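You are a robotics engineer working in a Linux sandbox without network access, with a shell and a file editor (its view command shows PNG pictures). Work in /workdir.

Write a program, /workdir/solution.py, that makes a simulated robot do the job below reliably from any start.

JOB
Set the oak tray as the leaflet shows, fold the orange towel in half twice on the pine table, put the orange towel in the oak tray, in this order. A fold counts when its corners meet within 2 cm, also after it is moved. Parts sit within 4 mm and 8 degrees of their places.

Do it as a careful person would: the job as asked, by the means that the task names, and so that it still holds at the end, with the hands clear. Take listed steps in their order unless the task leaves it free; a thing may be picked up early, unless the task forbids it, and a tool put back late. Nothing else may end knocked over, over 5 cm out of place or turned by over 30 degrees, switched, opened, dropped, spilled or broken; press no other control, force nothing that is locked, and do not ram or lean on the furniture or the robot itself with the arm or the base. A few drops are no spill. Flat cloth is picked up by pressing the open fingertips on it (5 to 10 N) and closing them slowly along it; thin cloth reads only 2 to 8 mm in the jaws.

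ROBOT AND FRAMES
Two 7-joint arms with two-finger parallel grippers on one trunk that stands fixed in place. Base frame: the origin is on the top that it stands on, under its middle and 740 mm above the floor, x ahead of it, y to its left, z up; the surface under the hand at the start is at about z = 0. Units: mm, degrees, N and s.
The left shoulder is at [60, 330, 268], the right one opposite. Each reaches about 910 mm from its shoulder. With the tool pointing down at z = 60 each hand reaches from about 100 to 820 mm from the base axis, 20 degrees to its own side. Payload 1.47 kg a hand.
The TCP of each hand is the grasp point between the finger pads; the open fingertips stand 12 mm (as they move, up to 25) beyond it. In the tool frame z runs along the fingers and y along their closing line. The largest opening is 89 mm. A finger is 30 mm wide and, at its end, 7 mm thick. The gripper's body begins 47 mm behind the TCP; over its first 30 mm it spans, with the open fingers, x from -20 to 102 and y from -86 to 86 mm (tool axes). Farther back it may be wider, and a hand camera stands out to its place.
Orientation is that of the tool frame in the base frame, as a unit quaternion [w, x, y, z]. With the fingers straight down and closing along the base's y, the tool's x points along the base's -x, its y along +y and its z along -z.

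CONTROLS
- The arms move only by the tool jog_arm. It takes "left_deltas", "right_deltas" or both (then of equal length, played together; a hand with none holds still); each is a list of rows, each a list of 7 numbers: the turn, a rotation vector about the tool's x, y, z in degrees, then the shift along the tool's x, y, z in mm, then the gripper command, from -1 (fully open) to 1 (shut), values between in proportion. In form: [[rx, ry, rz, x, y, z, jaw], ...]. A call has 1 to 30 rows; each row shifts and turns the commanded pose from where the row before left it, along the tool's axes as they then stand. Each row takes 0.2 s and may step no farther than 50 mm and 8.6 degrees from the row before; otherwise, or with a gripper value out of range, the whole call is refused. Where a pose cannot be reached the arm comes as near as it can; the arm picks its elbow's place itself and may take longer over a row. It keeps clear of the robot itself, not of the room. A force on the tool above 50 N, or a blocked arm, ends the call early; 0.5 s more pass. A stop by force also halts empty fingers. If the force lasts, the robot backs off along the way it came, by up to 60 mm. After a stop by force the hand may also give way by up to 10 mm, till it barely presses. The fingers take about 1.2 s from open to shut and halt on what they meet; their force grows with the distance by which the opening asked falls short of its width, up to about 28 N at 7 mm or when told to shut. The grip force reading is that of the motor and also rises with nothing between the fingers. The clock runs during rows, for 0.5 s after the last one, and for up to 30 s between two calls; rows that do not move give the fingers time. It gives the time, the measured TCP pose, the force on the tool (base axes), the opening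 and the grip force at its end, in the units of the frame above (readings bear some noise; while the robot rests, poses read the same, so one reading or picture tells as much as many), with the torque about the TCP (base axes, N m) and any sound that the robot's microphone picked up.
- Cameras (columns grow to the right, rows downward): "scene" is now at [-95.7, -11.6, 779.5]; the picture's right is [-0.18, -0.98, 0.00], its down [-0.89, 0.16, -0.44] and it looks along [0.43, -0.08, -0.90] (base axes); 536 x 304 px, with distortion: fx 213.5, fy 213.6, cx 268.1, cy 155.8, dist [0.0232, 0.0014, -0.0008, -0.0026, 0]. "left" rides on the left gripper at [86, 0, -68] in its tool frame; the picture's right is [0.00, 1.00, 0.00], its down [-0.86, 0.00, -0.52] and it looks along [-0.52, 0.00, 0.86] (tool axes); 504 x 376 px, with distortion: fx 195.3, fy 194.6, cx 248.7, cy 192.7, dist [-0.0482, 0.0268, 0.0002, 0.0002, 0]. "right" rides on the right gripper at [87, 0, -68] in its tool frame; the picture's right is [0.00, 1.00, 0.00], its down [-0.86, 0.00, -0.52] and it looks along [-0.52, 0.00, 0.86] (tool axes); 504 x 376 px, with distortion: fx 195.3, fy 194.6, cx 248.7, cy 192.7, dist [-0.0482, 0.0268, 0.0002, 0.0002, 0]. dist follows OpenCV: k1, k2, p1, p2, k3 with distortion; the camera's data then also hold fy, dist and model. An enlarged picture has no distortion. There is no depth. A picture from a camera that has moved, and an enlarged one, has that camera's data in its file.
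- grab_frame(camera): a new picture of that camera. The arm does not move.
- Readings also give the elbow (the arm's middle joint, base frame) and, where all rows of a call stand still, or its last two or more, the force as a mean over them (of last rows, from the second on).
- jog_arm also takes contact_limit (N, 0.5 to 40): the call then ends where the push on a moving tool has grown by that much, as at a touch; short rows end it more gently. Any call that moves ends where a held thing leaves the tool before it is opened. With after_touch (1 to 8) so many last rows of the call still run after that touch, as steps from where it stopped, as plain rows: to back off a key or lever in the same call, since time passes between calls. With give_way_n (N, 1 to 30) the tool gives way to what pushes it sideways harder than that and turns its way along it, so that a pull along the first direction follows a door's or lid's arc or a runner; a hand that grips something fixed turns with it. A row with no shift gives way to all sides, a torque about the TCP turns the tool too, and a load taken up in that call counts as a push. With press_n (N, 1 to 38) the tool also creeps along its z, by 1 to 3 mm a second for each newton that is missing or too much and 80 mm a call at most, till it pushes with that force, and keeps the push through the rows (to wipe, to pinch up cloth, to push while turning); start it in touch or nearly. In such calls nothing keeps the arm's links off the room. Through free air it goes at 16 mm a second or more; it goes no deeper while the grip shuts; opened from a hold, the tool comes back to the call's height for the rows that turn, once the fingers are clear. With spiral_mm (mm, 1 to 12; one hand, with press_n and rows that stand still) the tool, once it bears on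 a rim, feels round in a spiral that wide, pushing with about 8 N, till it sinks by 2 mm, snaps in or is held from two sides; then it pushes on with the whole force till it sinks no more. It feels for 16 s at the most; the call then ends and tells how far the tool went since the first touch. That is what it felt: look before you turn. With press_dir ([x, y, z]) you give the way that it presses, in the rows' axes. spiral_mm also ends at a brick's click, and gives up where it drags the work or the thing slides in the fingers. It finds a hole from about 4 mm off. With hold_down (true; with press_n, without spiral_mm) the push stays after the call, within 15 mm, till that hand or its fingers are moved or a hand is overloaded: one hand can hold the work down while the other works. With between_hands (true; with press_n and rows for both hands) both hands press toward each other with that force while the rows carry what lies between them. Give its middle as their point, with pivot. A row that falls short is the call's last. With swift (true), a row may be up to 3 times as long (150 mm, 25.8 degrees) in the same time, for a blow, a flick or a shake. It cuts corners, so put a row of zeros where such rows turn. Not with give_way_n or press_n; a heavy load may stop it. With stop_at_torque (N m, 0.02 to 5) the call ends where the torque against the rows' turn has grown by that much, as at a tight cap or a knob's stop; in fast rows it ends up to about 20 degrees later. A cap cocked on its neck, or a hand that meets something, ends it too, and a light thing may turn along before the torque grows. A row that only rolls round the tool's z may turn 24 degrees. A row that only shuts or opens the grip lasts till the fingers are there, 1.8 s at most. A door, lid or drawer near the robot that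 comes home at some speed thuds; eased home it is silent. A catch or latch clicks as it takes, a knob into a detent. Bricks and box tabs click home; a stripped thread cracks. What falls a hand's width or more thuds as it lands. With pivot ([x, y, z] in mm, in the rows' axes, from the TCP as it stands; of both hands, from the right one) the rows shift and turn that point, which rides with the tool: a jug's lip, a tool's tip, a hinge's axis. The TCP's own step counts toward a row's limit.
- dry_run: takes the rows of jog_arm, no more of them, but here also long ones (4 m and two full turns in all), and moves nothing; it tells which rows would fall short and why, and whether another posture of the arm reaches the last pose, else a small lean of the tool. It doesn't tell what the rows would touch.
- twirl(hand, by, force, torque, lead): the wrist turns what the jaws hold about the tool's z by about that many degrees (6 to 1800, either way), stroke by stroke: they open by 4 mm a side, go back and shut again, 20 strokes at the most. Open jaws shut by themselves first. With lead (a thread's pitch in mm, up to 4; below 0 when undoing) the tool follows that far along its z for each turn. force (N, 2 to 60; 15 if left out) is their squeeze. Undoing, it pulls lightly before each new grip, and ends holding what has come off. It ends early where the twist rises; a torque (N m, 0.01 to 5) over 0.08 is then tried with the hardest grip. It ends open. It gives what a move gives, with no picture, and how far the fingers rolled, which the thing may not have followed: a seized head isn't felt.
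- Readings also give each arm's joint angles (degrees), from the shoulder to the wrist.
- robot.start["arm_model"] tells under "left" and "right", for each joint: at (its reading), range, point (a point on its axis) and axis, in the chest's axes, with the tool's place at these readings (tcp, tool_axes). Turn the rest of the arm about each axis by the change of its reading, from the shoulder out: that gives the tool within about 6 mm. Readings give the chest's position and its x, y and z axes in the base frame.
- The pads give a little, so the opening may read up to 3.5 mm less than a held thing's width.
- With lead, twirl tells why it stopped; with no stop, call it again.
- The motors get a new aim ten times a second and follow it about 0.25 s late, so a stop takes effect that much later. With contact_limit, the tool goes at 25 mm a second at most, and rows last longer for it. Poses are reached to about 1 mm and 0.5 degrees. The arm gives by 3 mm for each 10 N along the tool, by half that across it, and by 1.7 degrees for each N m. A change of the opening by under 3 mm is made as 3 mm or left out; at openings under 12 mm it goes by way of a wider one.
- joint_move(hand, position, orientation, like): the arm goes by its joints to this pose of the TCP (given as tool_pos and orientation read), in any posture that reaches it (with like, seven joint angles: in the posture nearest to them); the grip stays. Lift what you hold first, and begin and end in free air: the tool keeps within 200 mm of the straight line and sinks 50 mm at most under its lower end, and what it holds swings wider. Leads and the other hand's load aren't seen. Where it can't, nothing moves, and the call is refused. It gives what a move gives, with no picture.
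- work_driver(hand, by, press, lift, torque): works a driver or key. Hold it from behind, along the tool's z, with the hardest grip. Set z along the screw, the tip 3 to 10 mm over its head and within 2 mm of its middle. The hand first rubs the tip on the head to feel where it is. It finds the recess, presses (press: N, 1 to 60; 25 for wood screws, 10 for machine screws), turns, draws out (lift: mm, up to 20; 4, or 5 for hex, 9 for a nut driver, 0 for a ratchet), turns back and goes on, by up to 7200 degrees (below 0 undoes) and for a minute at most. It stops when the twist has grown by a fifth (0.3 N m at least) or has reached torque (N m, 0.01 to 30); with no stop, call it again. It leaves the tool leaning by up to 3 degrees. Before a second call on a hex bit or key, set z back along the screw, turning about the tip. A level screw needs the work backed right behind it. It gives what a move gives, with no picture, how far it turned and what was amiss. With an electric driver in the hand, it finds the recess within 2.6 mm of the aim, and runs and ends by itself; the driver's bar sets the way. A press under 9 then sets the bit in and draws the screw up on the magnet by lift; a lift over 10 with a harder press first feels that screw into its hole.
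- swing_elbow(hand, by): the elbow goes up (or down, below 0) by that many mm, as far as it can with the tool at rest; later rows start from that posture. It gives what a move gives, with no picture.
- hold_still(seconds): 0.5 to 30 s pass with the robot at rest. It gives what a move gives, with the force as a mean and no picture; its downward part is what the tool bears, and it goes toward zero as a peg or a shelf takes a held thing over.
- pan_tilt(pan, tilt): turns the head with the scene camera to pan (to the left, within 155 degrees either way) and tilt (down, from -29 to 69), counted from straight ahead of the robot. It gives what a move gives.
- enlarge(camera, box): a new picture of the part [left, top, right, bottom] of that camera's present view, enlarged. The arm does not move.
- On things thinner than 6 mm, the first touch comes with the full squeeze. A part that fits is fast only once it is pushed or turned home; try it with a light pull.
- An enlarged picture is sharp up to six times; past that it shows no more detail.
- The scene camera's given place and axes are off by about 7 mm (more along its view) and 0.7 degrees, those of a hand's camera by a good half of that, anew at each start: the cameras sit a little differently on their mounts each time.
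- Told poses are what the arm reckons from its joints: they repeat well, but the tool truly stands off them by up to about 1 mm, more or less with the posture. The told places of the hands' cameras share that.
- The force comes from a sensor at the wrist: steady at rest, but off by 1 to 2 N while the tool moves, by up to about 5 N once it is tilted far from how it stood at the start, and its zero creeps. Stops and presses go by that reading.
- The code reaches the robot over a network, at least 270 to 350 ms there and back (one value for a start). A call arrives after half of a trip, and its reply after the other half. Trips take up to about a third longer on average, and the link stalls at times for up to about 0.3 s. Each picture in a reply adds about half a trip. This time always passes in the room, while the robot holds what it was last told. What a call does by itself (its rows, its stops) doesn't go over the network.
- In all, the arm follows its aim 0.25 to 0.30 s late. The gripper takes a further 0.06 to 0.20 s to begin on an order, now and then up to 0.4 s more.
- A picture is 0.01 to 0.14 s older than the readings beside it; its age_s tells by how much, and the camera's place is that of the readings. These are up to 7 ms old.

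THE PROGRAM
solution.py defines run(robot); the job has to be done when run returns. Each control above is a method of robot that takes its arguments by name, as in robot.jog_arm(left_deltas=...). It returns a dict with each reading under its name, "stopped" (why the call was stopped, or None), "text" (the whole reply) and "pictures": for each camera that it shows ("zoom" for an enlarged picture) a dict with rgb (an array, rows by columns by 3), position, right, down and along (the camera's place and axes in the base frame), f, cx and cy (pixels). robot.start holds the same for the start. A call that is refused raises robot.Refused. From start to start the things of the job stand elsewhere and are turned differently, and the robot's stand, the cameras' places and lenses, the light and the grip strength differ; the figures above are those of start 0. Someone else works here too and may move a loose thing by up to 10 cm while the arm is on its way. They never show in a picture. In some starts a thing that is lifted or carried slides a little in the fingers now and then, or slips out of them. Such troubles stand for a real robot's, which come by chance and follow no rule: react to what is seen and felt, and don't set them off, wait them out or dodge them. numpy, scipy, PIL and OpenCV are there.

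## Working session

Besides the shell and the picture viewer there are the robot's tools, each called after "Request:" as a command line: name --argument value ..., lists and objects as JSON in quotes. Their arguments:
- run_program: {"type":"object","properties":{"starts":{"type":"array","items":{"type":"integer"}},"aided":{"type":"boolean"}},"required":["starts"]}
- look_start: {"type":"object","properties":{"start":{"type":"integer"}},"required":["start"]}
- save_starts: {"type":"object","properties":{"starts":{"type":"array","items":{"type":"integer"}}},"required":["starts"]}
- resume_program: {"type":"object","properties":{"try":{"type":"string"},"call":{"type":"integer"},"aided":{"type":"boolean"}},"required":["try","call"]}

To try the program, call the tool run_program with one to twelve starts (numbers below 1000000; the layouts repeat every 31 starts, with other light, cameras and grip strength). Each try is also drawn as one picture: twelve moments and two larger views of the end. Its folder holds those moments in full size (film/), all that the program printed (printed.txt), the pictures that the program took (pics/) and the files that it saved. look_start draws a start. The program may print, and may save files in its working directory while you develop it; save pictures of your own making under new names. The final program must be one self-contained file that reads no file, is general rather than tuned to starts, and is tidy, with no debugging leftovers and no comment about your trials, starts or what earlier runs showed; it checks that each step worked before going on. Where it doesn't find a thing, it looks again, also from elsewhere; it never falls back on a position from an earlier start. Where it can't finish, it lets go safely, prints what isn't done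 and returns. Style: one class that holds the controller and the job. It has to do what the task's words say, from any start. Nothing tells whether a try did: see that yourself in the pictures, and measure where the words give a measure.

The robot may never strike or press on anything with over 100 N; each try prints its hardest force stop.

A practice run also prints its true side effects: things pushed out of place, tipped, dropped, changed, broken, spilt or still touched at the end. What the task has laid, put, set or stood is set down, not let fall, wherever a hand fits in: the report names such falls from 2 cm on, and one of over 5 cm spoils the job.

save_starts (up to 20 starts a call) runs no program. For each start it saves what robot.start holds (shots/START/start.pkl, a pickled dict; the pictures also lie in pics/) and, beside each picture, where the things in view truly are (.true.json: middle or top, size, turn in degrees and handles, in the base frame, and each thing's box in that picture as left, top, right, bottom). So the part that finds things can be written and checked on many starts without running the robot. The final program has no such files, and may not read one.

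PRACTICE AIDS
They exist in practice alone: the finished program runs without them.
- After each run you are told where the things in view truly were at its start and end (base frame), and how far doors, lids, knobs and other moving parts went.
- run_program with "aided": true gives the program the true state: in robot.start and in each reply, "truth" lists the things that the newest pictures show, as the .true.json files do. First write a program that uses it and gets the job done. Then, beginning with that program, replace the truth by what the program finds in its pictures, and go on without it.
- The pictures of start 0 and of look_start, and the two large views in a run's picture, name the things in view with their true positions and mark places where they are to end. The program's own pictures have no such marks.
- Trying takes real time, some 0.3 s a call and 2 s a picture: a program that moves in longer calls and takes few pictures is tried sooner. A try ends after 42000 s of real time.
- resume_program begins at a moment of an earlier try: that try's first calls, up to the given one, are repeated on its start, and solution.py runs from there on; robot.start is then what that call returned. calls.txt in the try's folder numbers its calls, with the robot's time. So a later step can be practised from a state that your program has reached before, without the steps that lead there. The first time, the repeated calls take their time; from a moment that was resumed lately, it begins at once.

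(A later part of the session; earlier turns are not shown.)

```bash
cd /workdir && cat dev/base.py dev/e5.py
```

```text
import numpy as np, cv2, pickle, os, time, json
from scipy.spatial.transform import Rotation

SHOULDER = {"left": np.array([60.0, 330.0]), "right": np.array([60.0, -330.0])}
SIDE = {"left": -1, "right": 1}
FULL_OPEN = 88.8
UP = np.array([0.0, 0.0, 1.0])

def rot(vector): return Rotation.from_rotvec(vector, degrees=True).as_matrix()
def rotvec(matrix): return Rotation.from_matrix(matrix).as_rotvec(degrees=True)
def unit(v): return np.asarray(v, float) / max(np.linalg.norm(v), 1e-9)
def bearing(v): return float(np.degrees(np.arctan2(v[1], v[0])))
def toward(angle): return np.array([np.cos(np.radians(angle)), np.sin(np.radians(angle)), 0.0])
def wrap(angle, period=360): return (angle + period / 2) % period - period / 2
def at(p, z): return np.array([p[0], p[1], z], float)
def attitude(heading, lean=0.0, lean_to=0.0):
    return rot(np.cross(toward(lean_to), UP) * lean) @ rot(UP * heading) @ np.diag([1.0, -1.0, -1.0])
def split(axes):
    swing = unit(np.cross(-UP, axes[:, 2])) * np.degrees(np.arccos(np.clip(-axes[2, 2], -1, 1)))
    return bearing(rot(-swing) @ axes[:, 0]), swing
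def tip_length(width): return float(np.interp(width, [0, 10, 20, 30, 40, 50, 70, 88.8], [24.3, 25, 25.1, 24.8, 24.1, 22.7, 18.6, 12.1]))

def spot(q, R, z=None): return at(q, (q[2] if z is None else z) + 10 * abs(R[2, 0]) + 4 * abs(R[2, 1])) - 25 * R[:, 2], R

def project(pic, P):
    P = np.asarray(P, float) - pic['position']
    x, y, z = P @ pic['right'], P @ pic['down'], P @ pic['along']
    x, y = x / z, y / z
    k1, k2, p1, p2, k3 = pic.get('dist', np.zeros(5))
    r2 = x * x + y * y; g = 1 + k1 * r2 + k2 * r2 * r2 + k3 * r2 ** 3
    xd = x * g + 2 * p1 * x * y + p2 * (r2 + 2 * x * x); yd = y * g + p1 * (r2 + 2 * y * y) + 2 * p2 * x * y
    return np.stack([pic['f'] * xd + pic['cx'], pic.get('fy', pic['f']) * yd + pic['cy']], -1)

ARM_MODEL = {'left': {'at': [38.44, -18.16, -15.39, 126.96, -5.04, 70.72, -154.59], 'range': [[-175.0, 175.0], [-116.0, 118.0], [-175.0, 175.0], [-3.0, 181.0], [-175.0, 175.0], [-95.0, 178.0], [-175.0, 175.0]], 'point': [[60.0, 330.0, 0.0], [60.0, 330.0, 0.0], [-11.5, 386.8, 278.4], [34.8, 367.8, 294.2], [352.6, 224.1, 253.6], [352.6, 224.1, 253.6], [421.2, 191.5, 156.6]], 'axis': [[0.0, 0.0, -1.0], [0.6216, 0.7833, 0.0], [0.2442, -0.1938, -0.9502], [0.4018, 0.912, -0.0827], [-0.8521, 0.4054, 0.3312], [0.4297, 0.903, 0.0002], [0.0009, -0.0006, 1.0]], 'slides': [False, False, False, False, False, False, False], 'tcp': [421.0, 191.6, 6.8], 'tool_axes': [[-1.0, 0.0006, 0.0009], [0.0006, 1.0, 0.0006], [-0.0009, 0.0006, -1.0]]}, 'right': {'at': [84.07, -38.37, -58.77, 126.32, -32.75, 78.16, -140.57], 'range': [[-175.0, 175.0], [-116.0, 118.0], [-175.0, 175.0], [-3.0, 181.0], [-175.0, 175.0], [-95.0, 178.0], [-175.0, 175.0]], 'point': [[60.0, -330.0, 0.0], [60.0, -330.0, 0.0], [41.2, -510.9, 229.8], [88.1, -494.3, 246.7], [384.3, -305.9, 240.1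], [384.3, -305.9, 240.1], [443.1, -257.7, 143.1]], 'axis': [[0.0, 0.0, 1.0], [-0.9946, 0.1034, 0.0], [-0.0642, -0.6174, 0.7841], [-0.4464, 0.7204, 0.5307], [0.7571, 0.6202, -0.2051], [-0.6335, 0.7738, 0.0015], [-0.001, 0.0012, -1.0]], 'slides': [False, False, False, False, False, False, False], 'tcp': [442.9, -257.5, -6.7], 'tool_axes': [[-1.0, 0.0022, 0.001], [0.0022, 1.0, 0.0012], [-0.001, 0.0012, -1.0]]}}

class Arm:
    def __init__(s, model, h):
        s.at, s.range, s.point, s.axis, s.tcp = (np.array(model[k], float) for k in ('at', 'range', 'point', 'axis', 'tcp'))
        s.range[3, 0] = 25
        s.axes = np.array(model['tool_axes']).T; s.h = h
    def forward(s, Q):
        R, t, points, axes = np.eye(3)[None].repeat(len(Q), 0), 268 * UP, [], []
        for point, axis, turn in zip(s.point, s.axis, (Q - s.at).T):
            points.append(R @ point + t); axes.append(R @ axis)
            R = R @ rot(turn[:, None] * axis); t = points[-1] - R @ point
        return R @ s.tcp + t, R @ s.axes, np.stack(points, 1), np.stack(axes, 1)
    def settle(s, Q, pose, rounds, first=0):
        Q = Q.copy()
        for _ in range(rounds):
            p, R, points, axes = s.forward(Q)
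            miss = np.c_[pose[0] - p, rotvec(pose[1] @ R.transpose(0, 2, 1))]
            Jt = np.concatenate([np.radians(np.cross(axes, p[:, None] - points)), axes], 2)[:, first:]
            step = (Jt @ np.linalg.solve(Jt.transpose(0, 2, 1) @ Jt + 1e-3 * np.eye(6), miss[..., None]))[..., 0]
            Q[:, first:] += step / np.maximum(1, np.abs(step).max(1, keepdims=True) / 25)
        return Q, np.abs(miss).max(1)
    def postures(s, pose):
        reach = bearing(np.asarray(pose[0])[:2] - SHOULDER[s.h]); az = SIDE[s.h] * reach
        roll = SIDE[s.h] * wrap(reach - split(pose[1])[0])
        seeds = np.array([[j1, j2, wrap(az - j1) * .8, 100, j5, 50, roll - j5] for j1 in range(10, 171, 10) for j2 in (-40, 40) for j5 in (-80, 0, 80)], float)
        Q, miss = s.settle(seeds, pose, 16, first=1)
        Q = wrap(Q[miss < .5])
        return Q[np.unique(np.round(Q / 4), axis=0, return_index=True)[1]]
    def room(s, Q, leaflet):
        p, R, points, axes = s.forward(Q)
        joints = np.minimum(Q - s.range[:, 0], s.range[:, 1] - Q).min(1)
        along, inward = SIDE[s.h] * axes[:, 2], SIDE[s.h] * axes[:, 1]
        edge = leaflet - points[0, 0]
        a, v, w = along @ edge.T, inward @ edge.T, np.cross(along, inward) @ edge.T
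        upper = np.sqrt((a - a.clip(0, 290)) ** 2 + (v - v.clip(0, 85)) ** 2 + w ** 2).min(1) - 62
        links = np.stack([points[:, 3], (points[:, 3] + points[:, 5]) / 2, points[:, 5], points[:, 6] - 97 * R[:, :, 2]], 1)
        hand = p[:, None] + np.array([[0, 0, -20], [0, 0, -110], [60, 0, -70], [0, 40, -60], [0, -40, -60]]) @ R.transpose(0, 2, 1)
        gap = lambda x: np.linalg.norm(x[:, :, None] - leaflet, axis=3).min((1, 2))
        return np.min([joints, upper, gap(links) - 75, gap(hand) - 50, links[..., 2].min(1) - 150], 0)
    def rehearse(s, Q, poses, leaflet):
        room = np.full(len(Q), 99.0)
        for pose in poses:
            Q, miss = s.settle(Q, pose, 3)
            room = np.minimum(room, np.where(miss > 1, -miss - 20, s.room(Q, leaflet)))
        return room

def sheet(c, facing):
    return np.array([at(c, z) + (94 - z * 145 / 265) * toward(facing) + y * toward(facing + 90) for z, n in ((265, 22), (200, 8), (130, 8), (60, 8), (0, 8)) for y in np.linspace(-210, 210, n)])

class Base:
    def __init__(s, robot):
        s.robot = robot; s.last = robot.start
        s.opening = {h: robot.start[h + '_width'] if robot.start[h + '_gripper_force'] < 5 else 0 for h in SIDE}
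        s.t0 = time.time(); s.arm = {h: Arm(ARM_MODEL[h], h) for h in SIDE}
        L = s.truth('leaflet')
        if not L: s.frame('scene'); L = s.truth('leaflet') or {'centre': [168, 20], 'yaw': 90}
        s.leaflet = sheet(L['centre'], L['yaw'] - 90)
    def call(s, name, **kw):
        r = getattr(s.robot, name)(**kw)
        if 'left_tool_pos' in r: s.last = r
        with open('log.jsonl', 'a') as f:
            f.write(json.dumps({'call': name, 'real': round(time.time() - s.t0, 1), **{k: v for k, v in r.items() if k not in ('pictures', 'text')}}, default=lambda a: a.tolist()) + '\n')
        extra = [l for l in r['text'].split('\n') if not l.startswith(('time_s', 'left_', 'right_', 'chest', 'head pan', 'taken', 'hardest', 'stops so')) and 'joints allow' not in l and 'times; it' not in l]
        if extra: s.say('TEXT', name, extra)
        return r
    def say(s, *a):
        with open('say.txt', 'a') as f: print(' '.join(map(str, (s.last['time_s'], *a))).replace(', ', ',').replace('.0,', ',').replace('.0]', ']').replace(' None', ''), file=f)
    def truth(s, name):
        return ([t for t in s.last.get('truth', []) if t['name'].endswith(name) and 'top' not in t] or [None])[0]
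    def pose(s, h):
        return np.array(s.last[h + '_tool_pos'], float), Rotation.from_quat(s.last[h + '_orientation'], scalar_first=True).as_matrix()
    def state(s, h, pose, roll=0.0):
        heading, swing = split(pose[1])
        middle = bearing(np.asarray(pose[0])[:2] - SHOULDER[h]) - SIDE[h] * roll
        return np.r_[pose[0], middle + wrap(heading - middle), swing]
    def tracks(s, starts, paths, step=45, turn=8):
        tracks = {h: [starts[h]] for h in paths}
        for goals in zip(*paths.values()):
            ends = {h: s.state(h, g) for h, g in zip(paths, goals)}
            gaps = [ends[h] - tracks[h][-1] for h in paths]
            n = int(max(max(np.linalg.norm(g[:3]) / step, (abs(g[3]) + np.linalg.norm(g[4:])) / turn) for g in gaps)) + 1
            for h in paths: tracks[h] += list(np.linspace(tracks[h][-1], ends[h], n + 1)[1:])
        return {h: [(t[:3], rot(t[4:]) @ attitude(t[3])) for t in track] for h, track in tracks.items()}
    def here(s, h): return s.state(h, s.pose(h), s.last[h + '_joint angles'][6])
    def ready(s, h, path):
        arm, now = s.arm[h], np.array([s.last[h + '_joint angles']], float)
        direct = arm.rehearse(now, s.tracks({h: s.here(h)}, {h: path}, 50, 12)[h][1:], s.leaflet)[0]
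        if direct < 8:
            Q = np.r_[arm.postures(path[0]), arm.settle(now, path[0], 16)[0]]
            room = arm.rehearse(Q, s.tracks({h: s.state(h, path[0])}, {h: path[1:]}, 50, 12)[h], s.leaflet)
            start = s.pose(h)[0]
            for share in np.linspace(.1, .9, 7):
                between = now + share * (Q - now); p = arm.forward(between)[0]
                off = np.linalg.norm(p - start - share * (path[0][0] - start), axis=1)
                room = np.min([room, arm.room(between, s.leaflet) + 4, 190 - off, p[:, 2] - min(start[2], path[0][0][2]) + 40], 0)
            best = np.argmax(np.minimum(room, 16) - np.abs(Q - now).max(1) / 40)
            s.say('ready', h, 'direct', round(direct), 'best', round(room[best]), np.round(Q[best]).tolist())
            if room[best] > direct + 3:
                s.call('joint_move', hand=h, position=[float(x) for x in path[0][0]], orientation=Rotation.from_matrix(path[0][1]).as_quat(scalar_first=True).tolist(), like=Q[best].tolist())
                s.say('   got', s.last[h + '_joint angles'], s.last['stopped'])
                return
        s.follow({h: path[:1]})
    def follow(s, paths, step=45, turn=8, **kw):
        rows = {}
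        for h, poses in s.tracks({h: s.here(h) for h in paths}, paths, step, turn).items():
            rows[h + '_deltas'] = [np.r_[rotvec(R.T @ S), R.T @ (q - p), 1 - 2 * min(s.opening[h] / FULL_OPEN, 1)].tolist() for (p, R), (q, S) in zip(poses, poses[1:])]
        for i in range(0, len(poses) - 1, 30):
            if s.call('jog_arm', **{k: r[i:i + 30] for k, r in rows.items()}, **kw)['stopped']: break
        for h in paths: s.say('move', h[0], s.last[h + '_tool_pos'], 'err', round(np.linalg.norm(s.pose(h)[0] - paths[h][-1][0])), [int(x) for x in s.last[h + '_joint angles']], 'room', int(s.arm[h].room(np.array([s.last[h + '_joint angles']]), s.leaflet)[0]), s.last[h + '_force'], s.last[h + '_width'], s.last['stopped'] and s.last['stopped'][:90])
        return s.last['stopped']
    def move(s, h, p, R=None, **kw):
        return s.follow({h: [(p, s.pose(h)[1] if R is None else R)]}, **kw)
    def grip(s, widths, n=1, **kw):
        rows = {}
        for h, w in widths.items():
            rows[h + '_deltas'] = [[0] * 6 + [float(1 - 2 * min(x / FULL_OPEN, 1))] for x in np.linspace(s.opening[h], w, n + 1)[1:]]
            s.opening[h] = w
        s.call('jog_arm', **rows, **kw)
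        for h, w in [*widths.items()] * 2:
            if w == 0 and s.last[h + '_gripper_force'] < 13:
                s.say('grip weak 0 ', s.last[h + '_width'], s.last[h + '_gripper_force']); s.call('jog_arm', **{h + '_deltas': [[0] * 6 + [1 - 2 * (s.last[h + '_width'] + 6) / FULL_OPEN], [0] * 6 + [1]]})
        for h in widths: s.say('grip', h, widths[h], s.last[h + '_width'], s.last[h + '_gripper_force'], s.last[h + '_tool_pos'], s.last[h + '_force'], s.last['stopped'])
    def frame(s, h): return s.call('grab_frame', camera=h)['pictures'][h]
    def zoom(s, h, P, half, pic):
        q = project(pic, [np.array(P) + half * (a * pic['right'] + b * pic['down']) for a in (-1, 1) for b in (-1, 1)])
        H, W = pic['rgb'].shape[:2]
        q = np.clip(q, 0, [W - 1, H - 1])
        return s.call('enlarge', camera=h, box=[*map(int, q.min(0)), *map(int, q.max(0))])['pictures']['zoom']

    def T(s, tag=''):
        t = s.truth('towel')
        if not t: s.frame('scene'); t = s.truth('towel')
        k = np.array(t['own_corners'])
        s.say('TOWEL', tag, k.astype(int).tolist(), t['lies_open'], 'top', t['top_z'], 'd', [int(np.linalg.norm(k[i] - k[j])) for i, j in ((0,1),(1,2),(2,3),(3,0),(0,2),(1,3))]); return t
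class Job(Base):
    def corners(s, tag=''): return np.array(s.T(tag)['own_corners'])
    def pinch(s, h, i, a=None, then=[]):
        k = s.corners()
        if a is None: a = bearing(unit(k[i - 1] - k[i]) + unit(k[(i + 1) % 4] - k[i]))
        for d, w in ((4, 46), (0, 40), (6, 50), (20, 60)):
            p, R = spot(s.corners()[i] + d * toward(a), attitude(a), -1)
            s.opening[h] = w
            s.ready(h, [(p + 90 * UP, R), (p, R), (p + 90 * UP, R)] + then)
            s.move(h, p, R, step=30)
            s.grip({h: 0})
            if s.last[h + '_width'] > 1: return (p + 90 * UP, R)
        raise SystemExit
    def over(s, h, y, heading, top, end, lean):
        to = np.clip(bearing(np.array([750, y]) - SHOULDER[h]), -20, 20)
        return [spot([x, y, z], attitude(heading, l, t)) for x, z, l, t in ((620, top, 35, to), (750, top - 30, 48, to), (755, 50, 48, to), (680, 20, 45, to), (end, 8, lean, 0))]
    def leave(s, hands, w=45):
        s.grip({h: w for h in hands})
        s.follow({h: [(s.pose(h)[0] + [-12, -SIDE[h] * 6, 18], s.pose(h)[1]), (s.pose(h)[0] + [40, 0, 130], s.pose(h)[1])] for h in hands})
    def unfold(s):
        y0 = s.y0
        Rr = attitude(70, 30, 25); Rl = attitude(-70, 20, -10); Rh = attitude(-130, 35, -20); side = attitude(80, 75, 80)
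        diag = {h: [spot([x, y, z], R) for x, z in ((500, 270), (430, 235), (670, 25))] for h, y, R in (('left', y0 + 465, Rl), ('right', y0, Rr))}
        s.follow({'left': [([480, 300, 330], attitude(-110))], 'right': [([480, -260, 330], attitude(110))]})
        t = s.T(); k = np.array(t['own_corners']); high = np.array([535, y0 + 110, 610])
        up = s.pinch('left', 1, bearing(np.array(t['centre']) - k[1]), then=[(high, Rh)] + diag['left'])
        s.follow({'left': [(up[0] + 120 * UP, up[1]), (high, Rh)]}, step=40)
        c = np.array([520, y0 + 20, 160])
        s.ready('right', [(c - 130 * side[:, 2], side), (c, side)] + diag['right'])
        k = s.corners('hang')
        turn = np.clip(wrap(-100 - bearing(k[3] - k[1])), -55, 70)
        s.move('left', high, attitude(-130 + turn, 35, -20)); s.call('hold_still', seconds=1); k = s.corners(); s.frame('right')
        g = k[3] + 4 * UP - 14 * side[:, 2]
        s.follow({'right': [(g - 70 * side[:, 2], side), (g, side)]}, step=25); s.grip({'right': 0})
        if s.last['right_width'] < 1: raise SystemExit
        s.follow({h: diag[h][:1] for h in SIDE}, step=35)
        s.follow({h: diag[h][1:] for h in SIDE}, step=25); s.T('diag laid')
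        s.move('left', s.pose('left')[0] - 15 * UP); s.grip({'left': 50})
        s.follow({'left': [spot([680, y0 + 490, 40], Rl), spot([660, y0 + 490, 120], Rl), ([560, y0 + 300, 250], attitude(0))]}); s.frame('left')
        up = s.pinch('left', 2, then=s.over('left', y0 + 390, -45, 320, 450, 15))
        right = s.over('right', y0, 45, 320, 450, 15)
        s.follow({'left': [up, s.over('left', y0 + 350, -45, 320, 450, 15)[0]], 'right': [spot([660, y0, 100], Rr), right[0]]}, step=35)
        s.ready('right', right)
        p, R = s.over('left', y0 + 420, -45, 320, 450, 15)[0]
        s.move('left', p, R, contact_limit=1.5); s.T('edge')
        y1 = (s.pose('left')[0] + 25 * R[:, 2])[1] - 7
        s.follow({'left': s.over('left', y1, -45, 320, 450, 15), 'right': right}, step=25)
        s.leave(SIDE); s.T('flat'); s.view()
    def view(s): s.zoom('scene', [580, s.y0 + 190, 0], 240, s.frame('scene'))
    def fold1(s):
        k = s.corners(); y0 = s.y0
        M = {'right': at((k[0] + k[3]) / 2, 0), 'left': at((k[1] + k[2]) / 2, 0)}; v = unit(M['left'] - M['right']); span = np.linalg.norm(M['left'] - M['right']) - 24
        way = {h: s.over(h, y0 + 15 + (h == 'left') * (span + 4), 90 * SIDE[h], 190, 470, 20) for h in SIDE}
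        for h in SIDE:
            R = attitude(bearing(SIDE[h] * v)); q = M[h] + 12 * SIDE[h] * v
            s.opening[h] = 60
            s.ready(h, [spot(q, R, 90), spot(q, R, 0), spot(q, R, 90)] + way[h])
            s.move(h, *spot(q, R, -1), step=30)
        s.grip({'left': 0, 'right': 0})
        s.follow({h: [(s.pose(h)[0] + 90 * UP, s.pose(h)[1])] + way[h] for h in SIDE}, step=25)
        s.leave(SIDE, 40); s.T('fold1'); s.view()
    def fold2(s):
        k = s.corners(); y0 = s.y0
        s.move('right', [500, y0 - 270, 220], attitude(60, 20, 25))
        h = 'left'; A, B = at((k[1] + k[2]) / 2, 0), at((k[0] + k[3]) / 2, 0)
        u = unit(B - A); v = np.cross(UP, u); R = attitude(bearing(v)); q = (A + B) / 2 - 55 * v
        way = s.over(h, y0 + 90, -90, 250, 490, 30)
        s.opening[h] = 65
        s.ready(h, [spot(q, R, 90), spot(q, R, 3), spot(q, R, 220)] + way)
        s.move(h, *spot(q, R, -3), step=30)
        s.grip({h: 0})
        s.follow({h: [spot(q, R, 220)] + way}, step=25)
        s.leave([h], 40); s.T('fold2'); s.move(h, [520, y0 + 450, 250]); s.view()
    def carry(s):
        k = s.corners(); tray = s.tray
        h = 'right'; R = attitude(90); q = np.array([k[:, 0].mean() - 178, s.y0 + 90, 0])
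        c = at(tray['centre'], 0) - 38 * toward(tray['yaw']); way = toward(tray['yaw'] + 90)
        if way @ [-1, -1, 0] < 0: way = -way
        on = lambda d, z, lean: spot(c + d * way + 14 * np.cross(UP, way), attitude(bearing(way) - 90, lean, bearing(-way)), z)
        if way[0] < -.7: far = c[0] - 775; path = [spot(q + [80, 0, 0], R, 130), spot(q + [120, 0, 0], attitude(90, 25, 20), 310), on(-50, 310, 35), on(far, 250, 45), on(far, 60, 45), on(-120, 48, 40)]
        else: path = [spot(q, R, 25), on(-200, 45, 20), on(-120, 48, 30)]
        path += [on(40, 30, 30), on(98, 14, 30)]
        s.opening[h] = 60
        s.ready(h, [spot(q, R, 90), spot(q, R, 0)] + path)
        s.move(h, *spot(q, R, 5), step=30); s.frame(h)
        s.grip({h: 0}); s.T('regrasp')
        s.follow({h: path}, step=25)
        s.grip({h: 36}); s.follow({h: [on(105, 70, 30), on(30, 180, 0)]}); s.T('end'); s.frame(h)

def run(robot):
    s = Job(robot)
    s.frame('scene'); s.tray = s.truth('oak tray'); s.y0 = s.tray['centre'][1] + 205
    for step in VAR: getattr(s, step)()
```

```bash
cd /workdir && ls runs | tr '\n' ' ' | cut -c1-2500; echo; grep -E "move|ready|TOWEL|grip" runs/028_start26/say.txt 2>/dev/null | cut -c1-150 | head -70
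```

```text
003_start0 004_start0 004_start1 004_start1029 004_start22 005_start0 006_start2 006_start26 006_start29 006_start3 007_start25 008_start18 008_start25 008_start4 009_start15 009_start25 009_start4 010_start18 010_start26 010_start4 011_start26 012_start26 013_start17 013_start25 013_start4 014_start13 014_start25 014_start4 015_start13 016_start13 017_start13 018_start25 018_start3 018_start4 019_start25 020_start26 021_start13 022_start4 023_start4 024_start13 025_start26 026_start26 027_start26 028_start13 028_start29 028_start3 028_start5 029_start122 029_start143 029_start161 029_start210 029_start43 029_start88 030_start57 030_start74 031_start57 031_start74 032_start57 033_start57 034_start57 034_start74 035_start1 035_start29 035_start57 035_start74 036_start1 036_start12 036_start22 036_start26 036_start29 036_start5 037_start0 037_start19 037_start22 037_start26 037_start3 037_start5 
```

```bash
cd /workdir && grep -E "move|ready|TOWEL|grip" runs/028_start29/say.txt | cut -c1-130 | head -80
```

```text
3.0 move l [480.9,300,330.3] err 1 [70,-22,-55,111,-18,82,-90] room 54 [0.3,-0.2,0] 88.8
3.0 move r [479.8,-260.4,330.1] err 0 [16,-10,-6,111,-1,79,-99] room 40 [0.2,-0.1,0.2] 88.8
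3.0 TOWEL  [[621,361,3],[557,232,15],[748,266,-12],[697,391,3]] 0.33 top 60.0 d [144,195,135,81,159,212]
3.0 TOWEL  [[621,361,3],[557,232,15],[748,266,-12],[697,391,3]] 0.33 top 60.0 d [144,195,135,81,159,212]
3.0 TOWEL  [[621,361,3],[557,232,15],[748,266,-12],[697,391,3]] 0.33 top 60.0 d [144,195,135,81,159,212]
7.9 move l [561.2,234.5,113.5] err 1 [62,26,-56,116,27,51,27] room 43 [0.2,0,0.1] 46.0
9.5 move l [559.4,234.2,24.1] err 1 [54,36,-46,117,39,43,18] room 32 [-0.1,-0.5,0.5] 46.0
11.4 grip left 0 2.8 28.1 [559.4,233.5,25.1] [0.7,-0.2,3.2]
19.7 move l [537,150,609.7] err 2 [100,-16,-59,72,-24,81,-96] room 47 [0.2,-0.2,-0.4] 2.4
19.7 ready right direct -22 best 7 [80,31,-77,137,110,93,-138]
23.1 TOWEL hang [[536,98,239],[542,148,600],[558,172,363],[580,104,138]] 0.14 top 608.0 d [364,238,236,110,146,465]
25.3 move l [535.5,148.4,609.3] err 1 [108,-21,-60,72,-32,84,-142] room 32 [0.3,-0.1,-0.5] 2.4
27.2 TOWEL  [[485,161,220],[540,146,600],[546,92,364],[485,120,121]] 0.11 top 603.0 d [384,242,252,107,170,482]
30.2 move r [482.7,107.6,128.6] err 1 [83,39,-55,126,133,77,-137] room 37 [0.4,-0.2,-0.1] 88.8
32.5 grip right 0 2.4 27.9 [483.1,107.9,128.7] [0.2,0,-0.1]
36.6 move l [491,506.9,297.3] err 2 [55,-47,-63,124,-40,63,-63] room 53 [0.3,-0.8,0.3] 2.4
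36.6 move r [488.1,32.6,296.8] err 1 [128,43,-101,116,52,49,-62] room 46 [0.3,0.3,-0.4] 2.4
41.7 move l [661.7,504,52.6] err 2 [109,-57,-118,102,-62,39,-52] room 54 [0.2,-0.4,0] 2.4
41.7 move r [659.3,34,52.1] err 1 [76,63,-56,91,80,33,-82] room 12 [0,0.3,-0.2] 2.4
41.7 TOWEL diag laid [[531,147,5],[665,500,43],[570,358,3],[672,39,26]] 0.5 top 74.0 d [379,175,335,178,214,461]
42.8 move l [662.4,503.9,37.1] err 1 [110,-59,-120,102,-64,37,-52] room 54 [0.3,-0.3,0.1] 2.4
44.8 grip left 50 49.6 0.1 [662.2,504,37] [0.4,0,0.2]
48.7 move l [559.6,339.1,249.4] err 1 [106,-20,-99,107,-21,70,14] room 54 [0.4,-0.1,-0.2] 49.6
48.7 TOWEL  [[531,146,5],[692,492,16],[569,358,3],[672,39,26]] 0.52 top 74.0 d [381,182,336,178,215,453]
48.7 TOWEL  [[531,146,5],[692,492,16],[569,358,3],[672,39,26]] 0.52 top 74.0 d [381,182,336,178,215,453]
48.7 ready left direct -48 best 33 [110,-66,-91,111,-68,81,27]
52.8 move l [573.2,356.6,27.8] err 4 [112,-69,-101,112,-74,71,28] room 46 [-0.3,0.4,7.5] 46.4
55.1 grip left 0 7.2 23.7 [573.6,355.8,29.3] [0.8,-1.2,10]
58.4 move l [606.4,387,342.1] err 4 [91,-62,-64,116,-77,71,-5] room 54 [0.8,-5.6,0.7] 6.4
58.4 move r [604.8,38,346.5] err 4 [100,47,-90,94,56,53,-41] room 59 [0,5.7,-1.1] 2.4
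58.4 ready right direct -6 best 7 [100,41,-86,95,49,49,-38]
61.4 move l [605.5,387.9,343.5] err 68 [91,-61,-64,117,-76,71,-5] room 54 [0.7,-4.5,0.6] 6.4 stopped in row 1 (left hand): the for
61.4 TOWEL edge [[595,75,156],[685,397,159],[613,391,327],[618,46,323]] 0.2 top 367.0 d [334,182,345,171,359,393]
68.3 move l [444.2,385.6,35.3] err 2 [76,-60,-95,149,-92,51,4] room 31 [1.5,-3.3,3.1] 6.0
68.3 move r [445.4,38.8,35.8] err 2 [104,45,-58,120,50,32,-29] room 32 [0,3.2,0] 2.4
71.9 grip left 45 45.2 0.0 [445.2,384.9,36.8] [0.2,0.4,1.8]
71.9 grip right 45 44.8 0.1 [445.1,36.2,32.8] [-0.1,0,0.1]
74.3 move l [484.9,388,162.1] err 6 [75,-58,-74,139,-68,64,-5] room 41 [0.2,0,0] 45.2
74.3 move r [484.6,37.9,161.9] err 2 [108,38,-73,112,37,48,-25] room 66 [0.1,0,0.1] 44.8
74.3 TOWEL flat [[675,73,3],[623,464,3],[443,389,13],[467,47,3]] 0.84 top 21.0 d [394,195,342,209,392,445]
74.3 TOWEL  [[675,73,3],[623,464,3],[443,389,13],[467,47,3]] 0.84 top 21.0 d [394,195,342,209,392,445]
77.7 move l [534.7,414,114] err 1 [97,-61,-90,118,-64,76,-52] room 54 [0.3,-0.4,0.4] 60.0
79.6 move l [534.4,414.9,25.7] err 2 [101,-66,-101,119,-74,69,-48] room 49 [1,0,2.6] 60.4
83.1 move r [569.9,71.4,115.8] err 1 [66,50,-44,73,35,69,-75] room 36 [0,0.3,0.1] 59.6
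84.8 move r [570.4,72.2,24.8] err 1 [65,57,-41,76,39,59,-77] room 21 [0.2,0.4,3.7] 60.0
88.1 grip left 0 6.0 18.9 [535.2,414.7,28.8] [0.5,-0.2,7.9]
88.1 grip right 0 4.0 27.4 [571.7,72.9,28.3] [0.9,1.1,6]
97.0 move l [460.4,403.2,30.3] err 3 [76,-57,-100,148,-97,42,-40] room 32 [1.1,-0.2,2.3] 6.0
97.0 move r [459.9,52.9,28.9] err 4 [102,47,-55,118,47,26,-70] room 20 [0.6,0.2,1] 4.0
98.7 grip left 40 40.0 0.1 [460.7,403.3,29.6] [1,0.6,2.2]
98.7 grip right 40 40.0 0.0 [459.9,52.5,29.9] [0.7,-0.6,2.1]
100.4 move l [499.9,402.4,159.6] err 1 [72,-55,-77,140,-70,54,-52] room 40 [0.3,-0.2,0.2] 40.0
100.4 move r [499.3,53.5,159.2] err 1 [106,40,-70,110,35,43,-67] room 68 [-0.2,0,0.3] 40.0
100.4 TOWEL fold1 [[559,53,9],[544,447,9],[623,444,3],[621,48,5]] 0.62 top 19.0 d [394,79,396,62,396,406]
100.4 TOWEL  [[559,53,9],[544,447,9],[623,444,3],[621,48,5]] 0.62 top 19.0 d [394,79,396,62,396,406]
103.7 move r [500.7,-231,218.7] err 1 [129,27,-122,138,43,45,-80] room 42 [0.1,0.5,-0.1] 40.0
107.5 move l [532,247.1,115.4] err 0 [120,-35,-103,121,-42,56,40] room 54 [0.4,-0.2,0.3] 64.8
109.2 move l [532.5,246.3,26.5] err 5 [130,-42,-118,122,-53,48,47] room 44 [-1.4,0.5,11.2] 66.0
112.4 grip left 0 14.4 24.8 [535.6,245.9,31.6] [0.7,1,20.5]
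124.3 move l [477.6,129.2,29.8] err 2 [135,-42,-108,140,-108,46,18] room 39 [5.3,-0.7,15.5] 9.6
127.2 grip left 40 39.6 0.0 [478.4,129.4,34.1] [0.5,0.2,1.1]
129.1 move l [518.7,128.9,150.6] err 14 [119,-35,-88,134,-80,46,-6] room 46 [0.4,0.2,0.1] 39.6
129.1 TOWEL fold2 [[650,87,3],[664,118,20],[693,63,9],[692,61,3]] 0.32 top 30.0 d [38,63,6,49,49,65]
131.8 move l [519.1,489.6,249.5] err 1 [64,-64,-69,133,-69,59,-65] room 48 [0.3,0,0.4] 39.6
131.8 TOWEL  [[650,87,3],[664,118,20],[693,63,9],[692,61,3]] 0.32 top 30.0 d [38,63,6,49,49,65]
131.8 ready right direct -51 best -12 [40,38,9,82,-6,60,-40]
138.4 move r [497.5,129.5,32.9] err 3 [39,45,9,84,-8,50,-38] room 34 [0.1,-0.8,5.9] 60.8
142.2 grip right 0 17.6 26.1 [500.2,131.2,37.8] [1.7,-0.5,10.5]
142.2 TOWEL regrasp [[640,86,3],[646,115,20],[682,61,9],[681,59,3]] 0.29 top 42.0 d [34,65,6,49,49,68]
148.8 move r [522.7,-275.3,38.6] err 2 [-73,54,68,127,-33,38,-163] room 11 [0.2,3.9,12.1] 15.2
151.7 grip right 36 35.2 0.1 [523,-273.6,43.1] [0,3.1,3.7]
153.8 move r [527.3,-198.3,192.5] err 13 [-57,25,81,115,-28,64,-140] room 32 [0,0,-0.2] 36.0
153.8 TOWEL end [[590,-117,9],[571,-141,26],[626,-107,30],[629,-95,21]] 0.32 top 45.0 d [35,64,15,46,42,74]
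```

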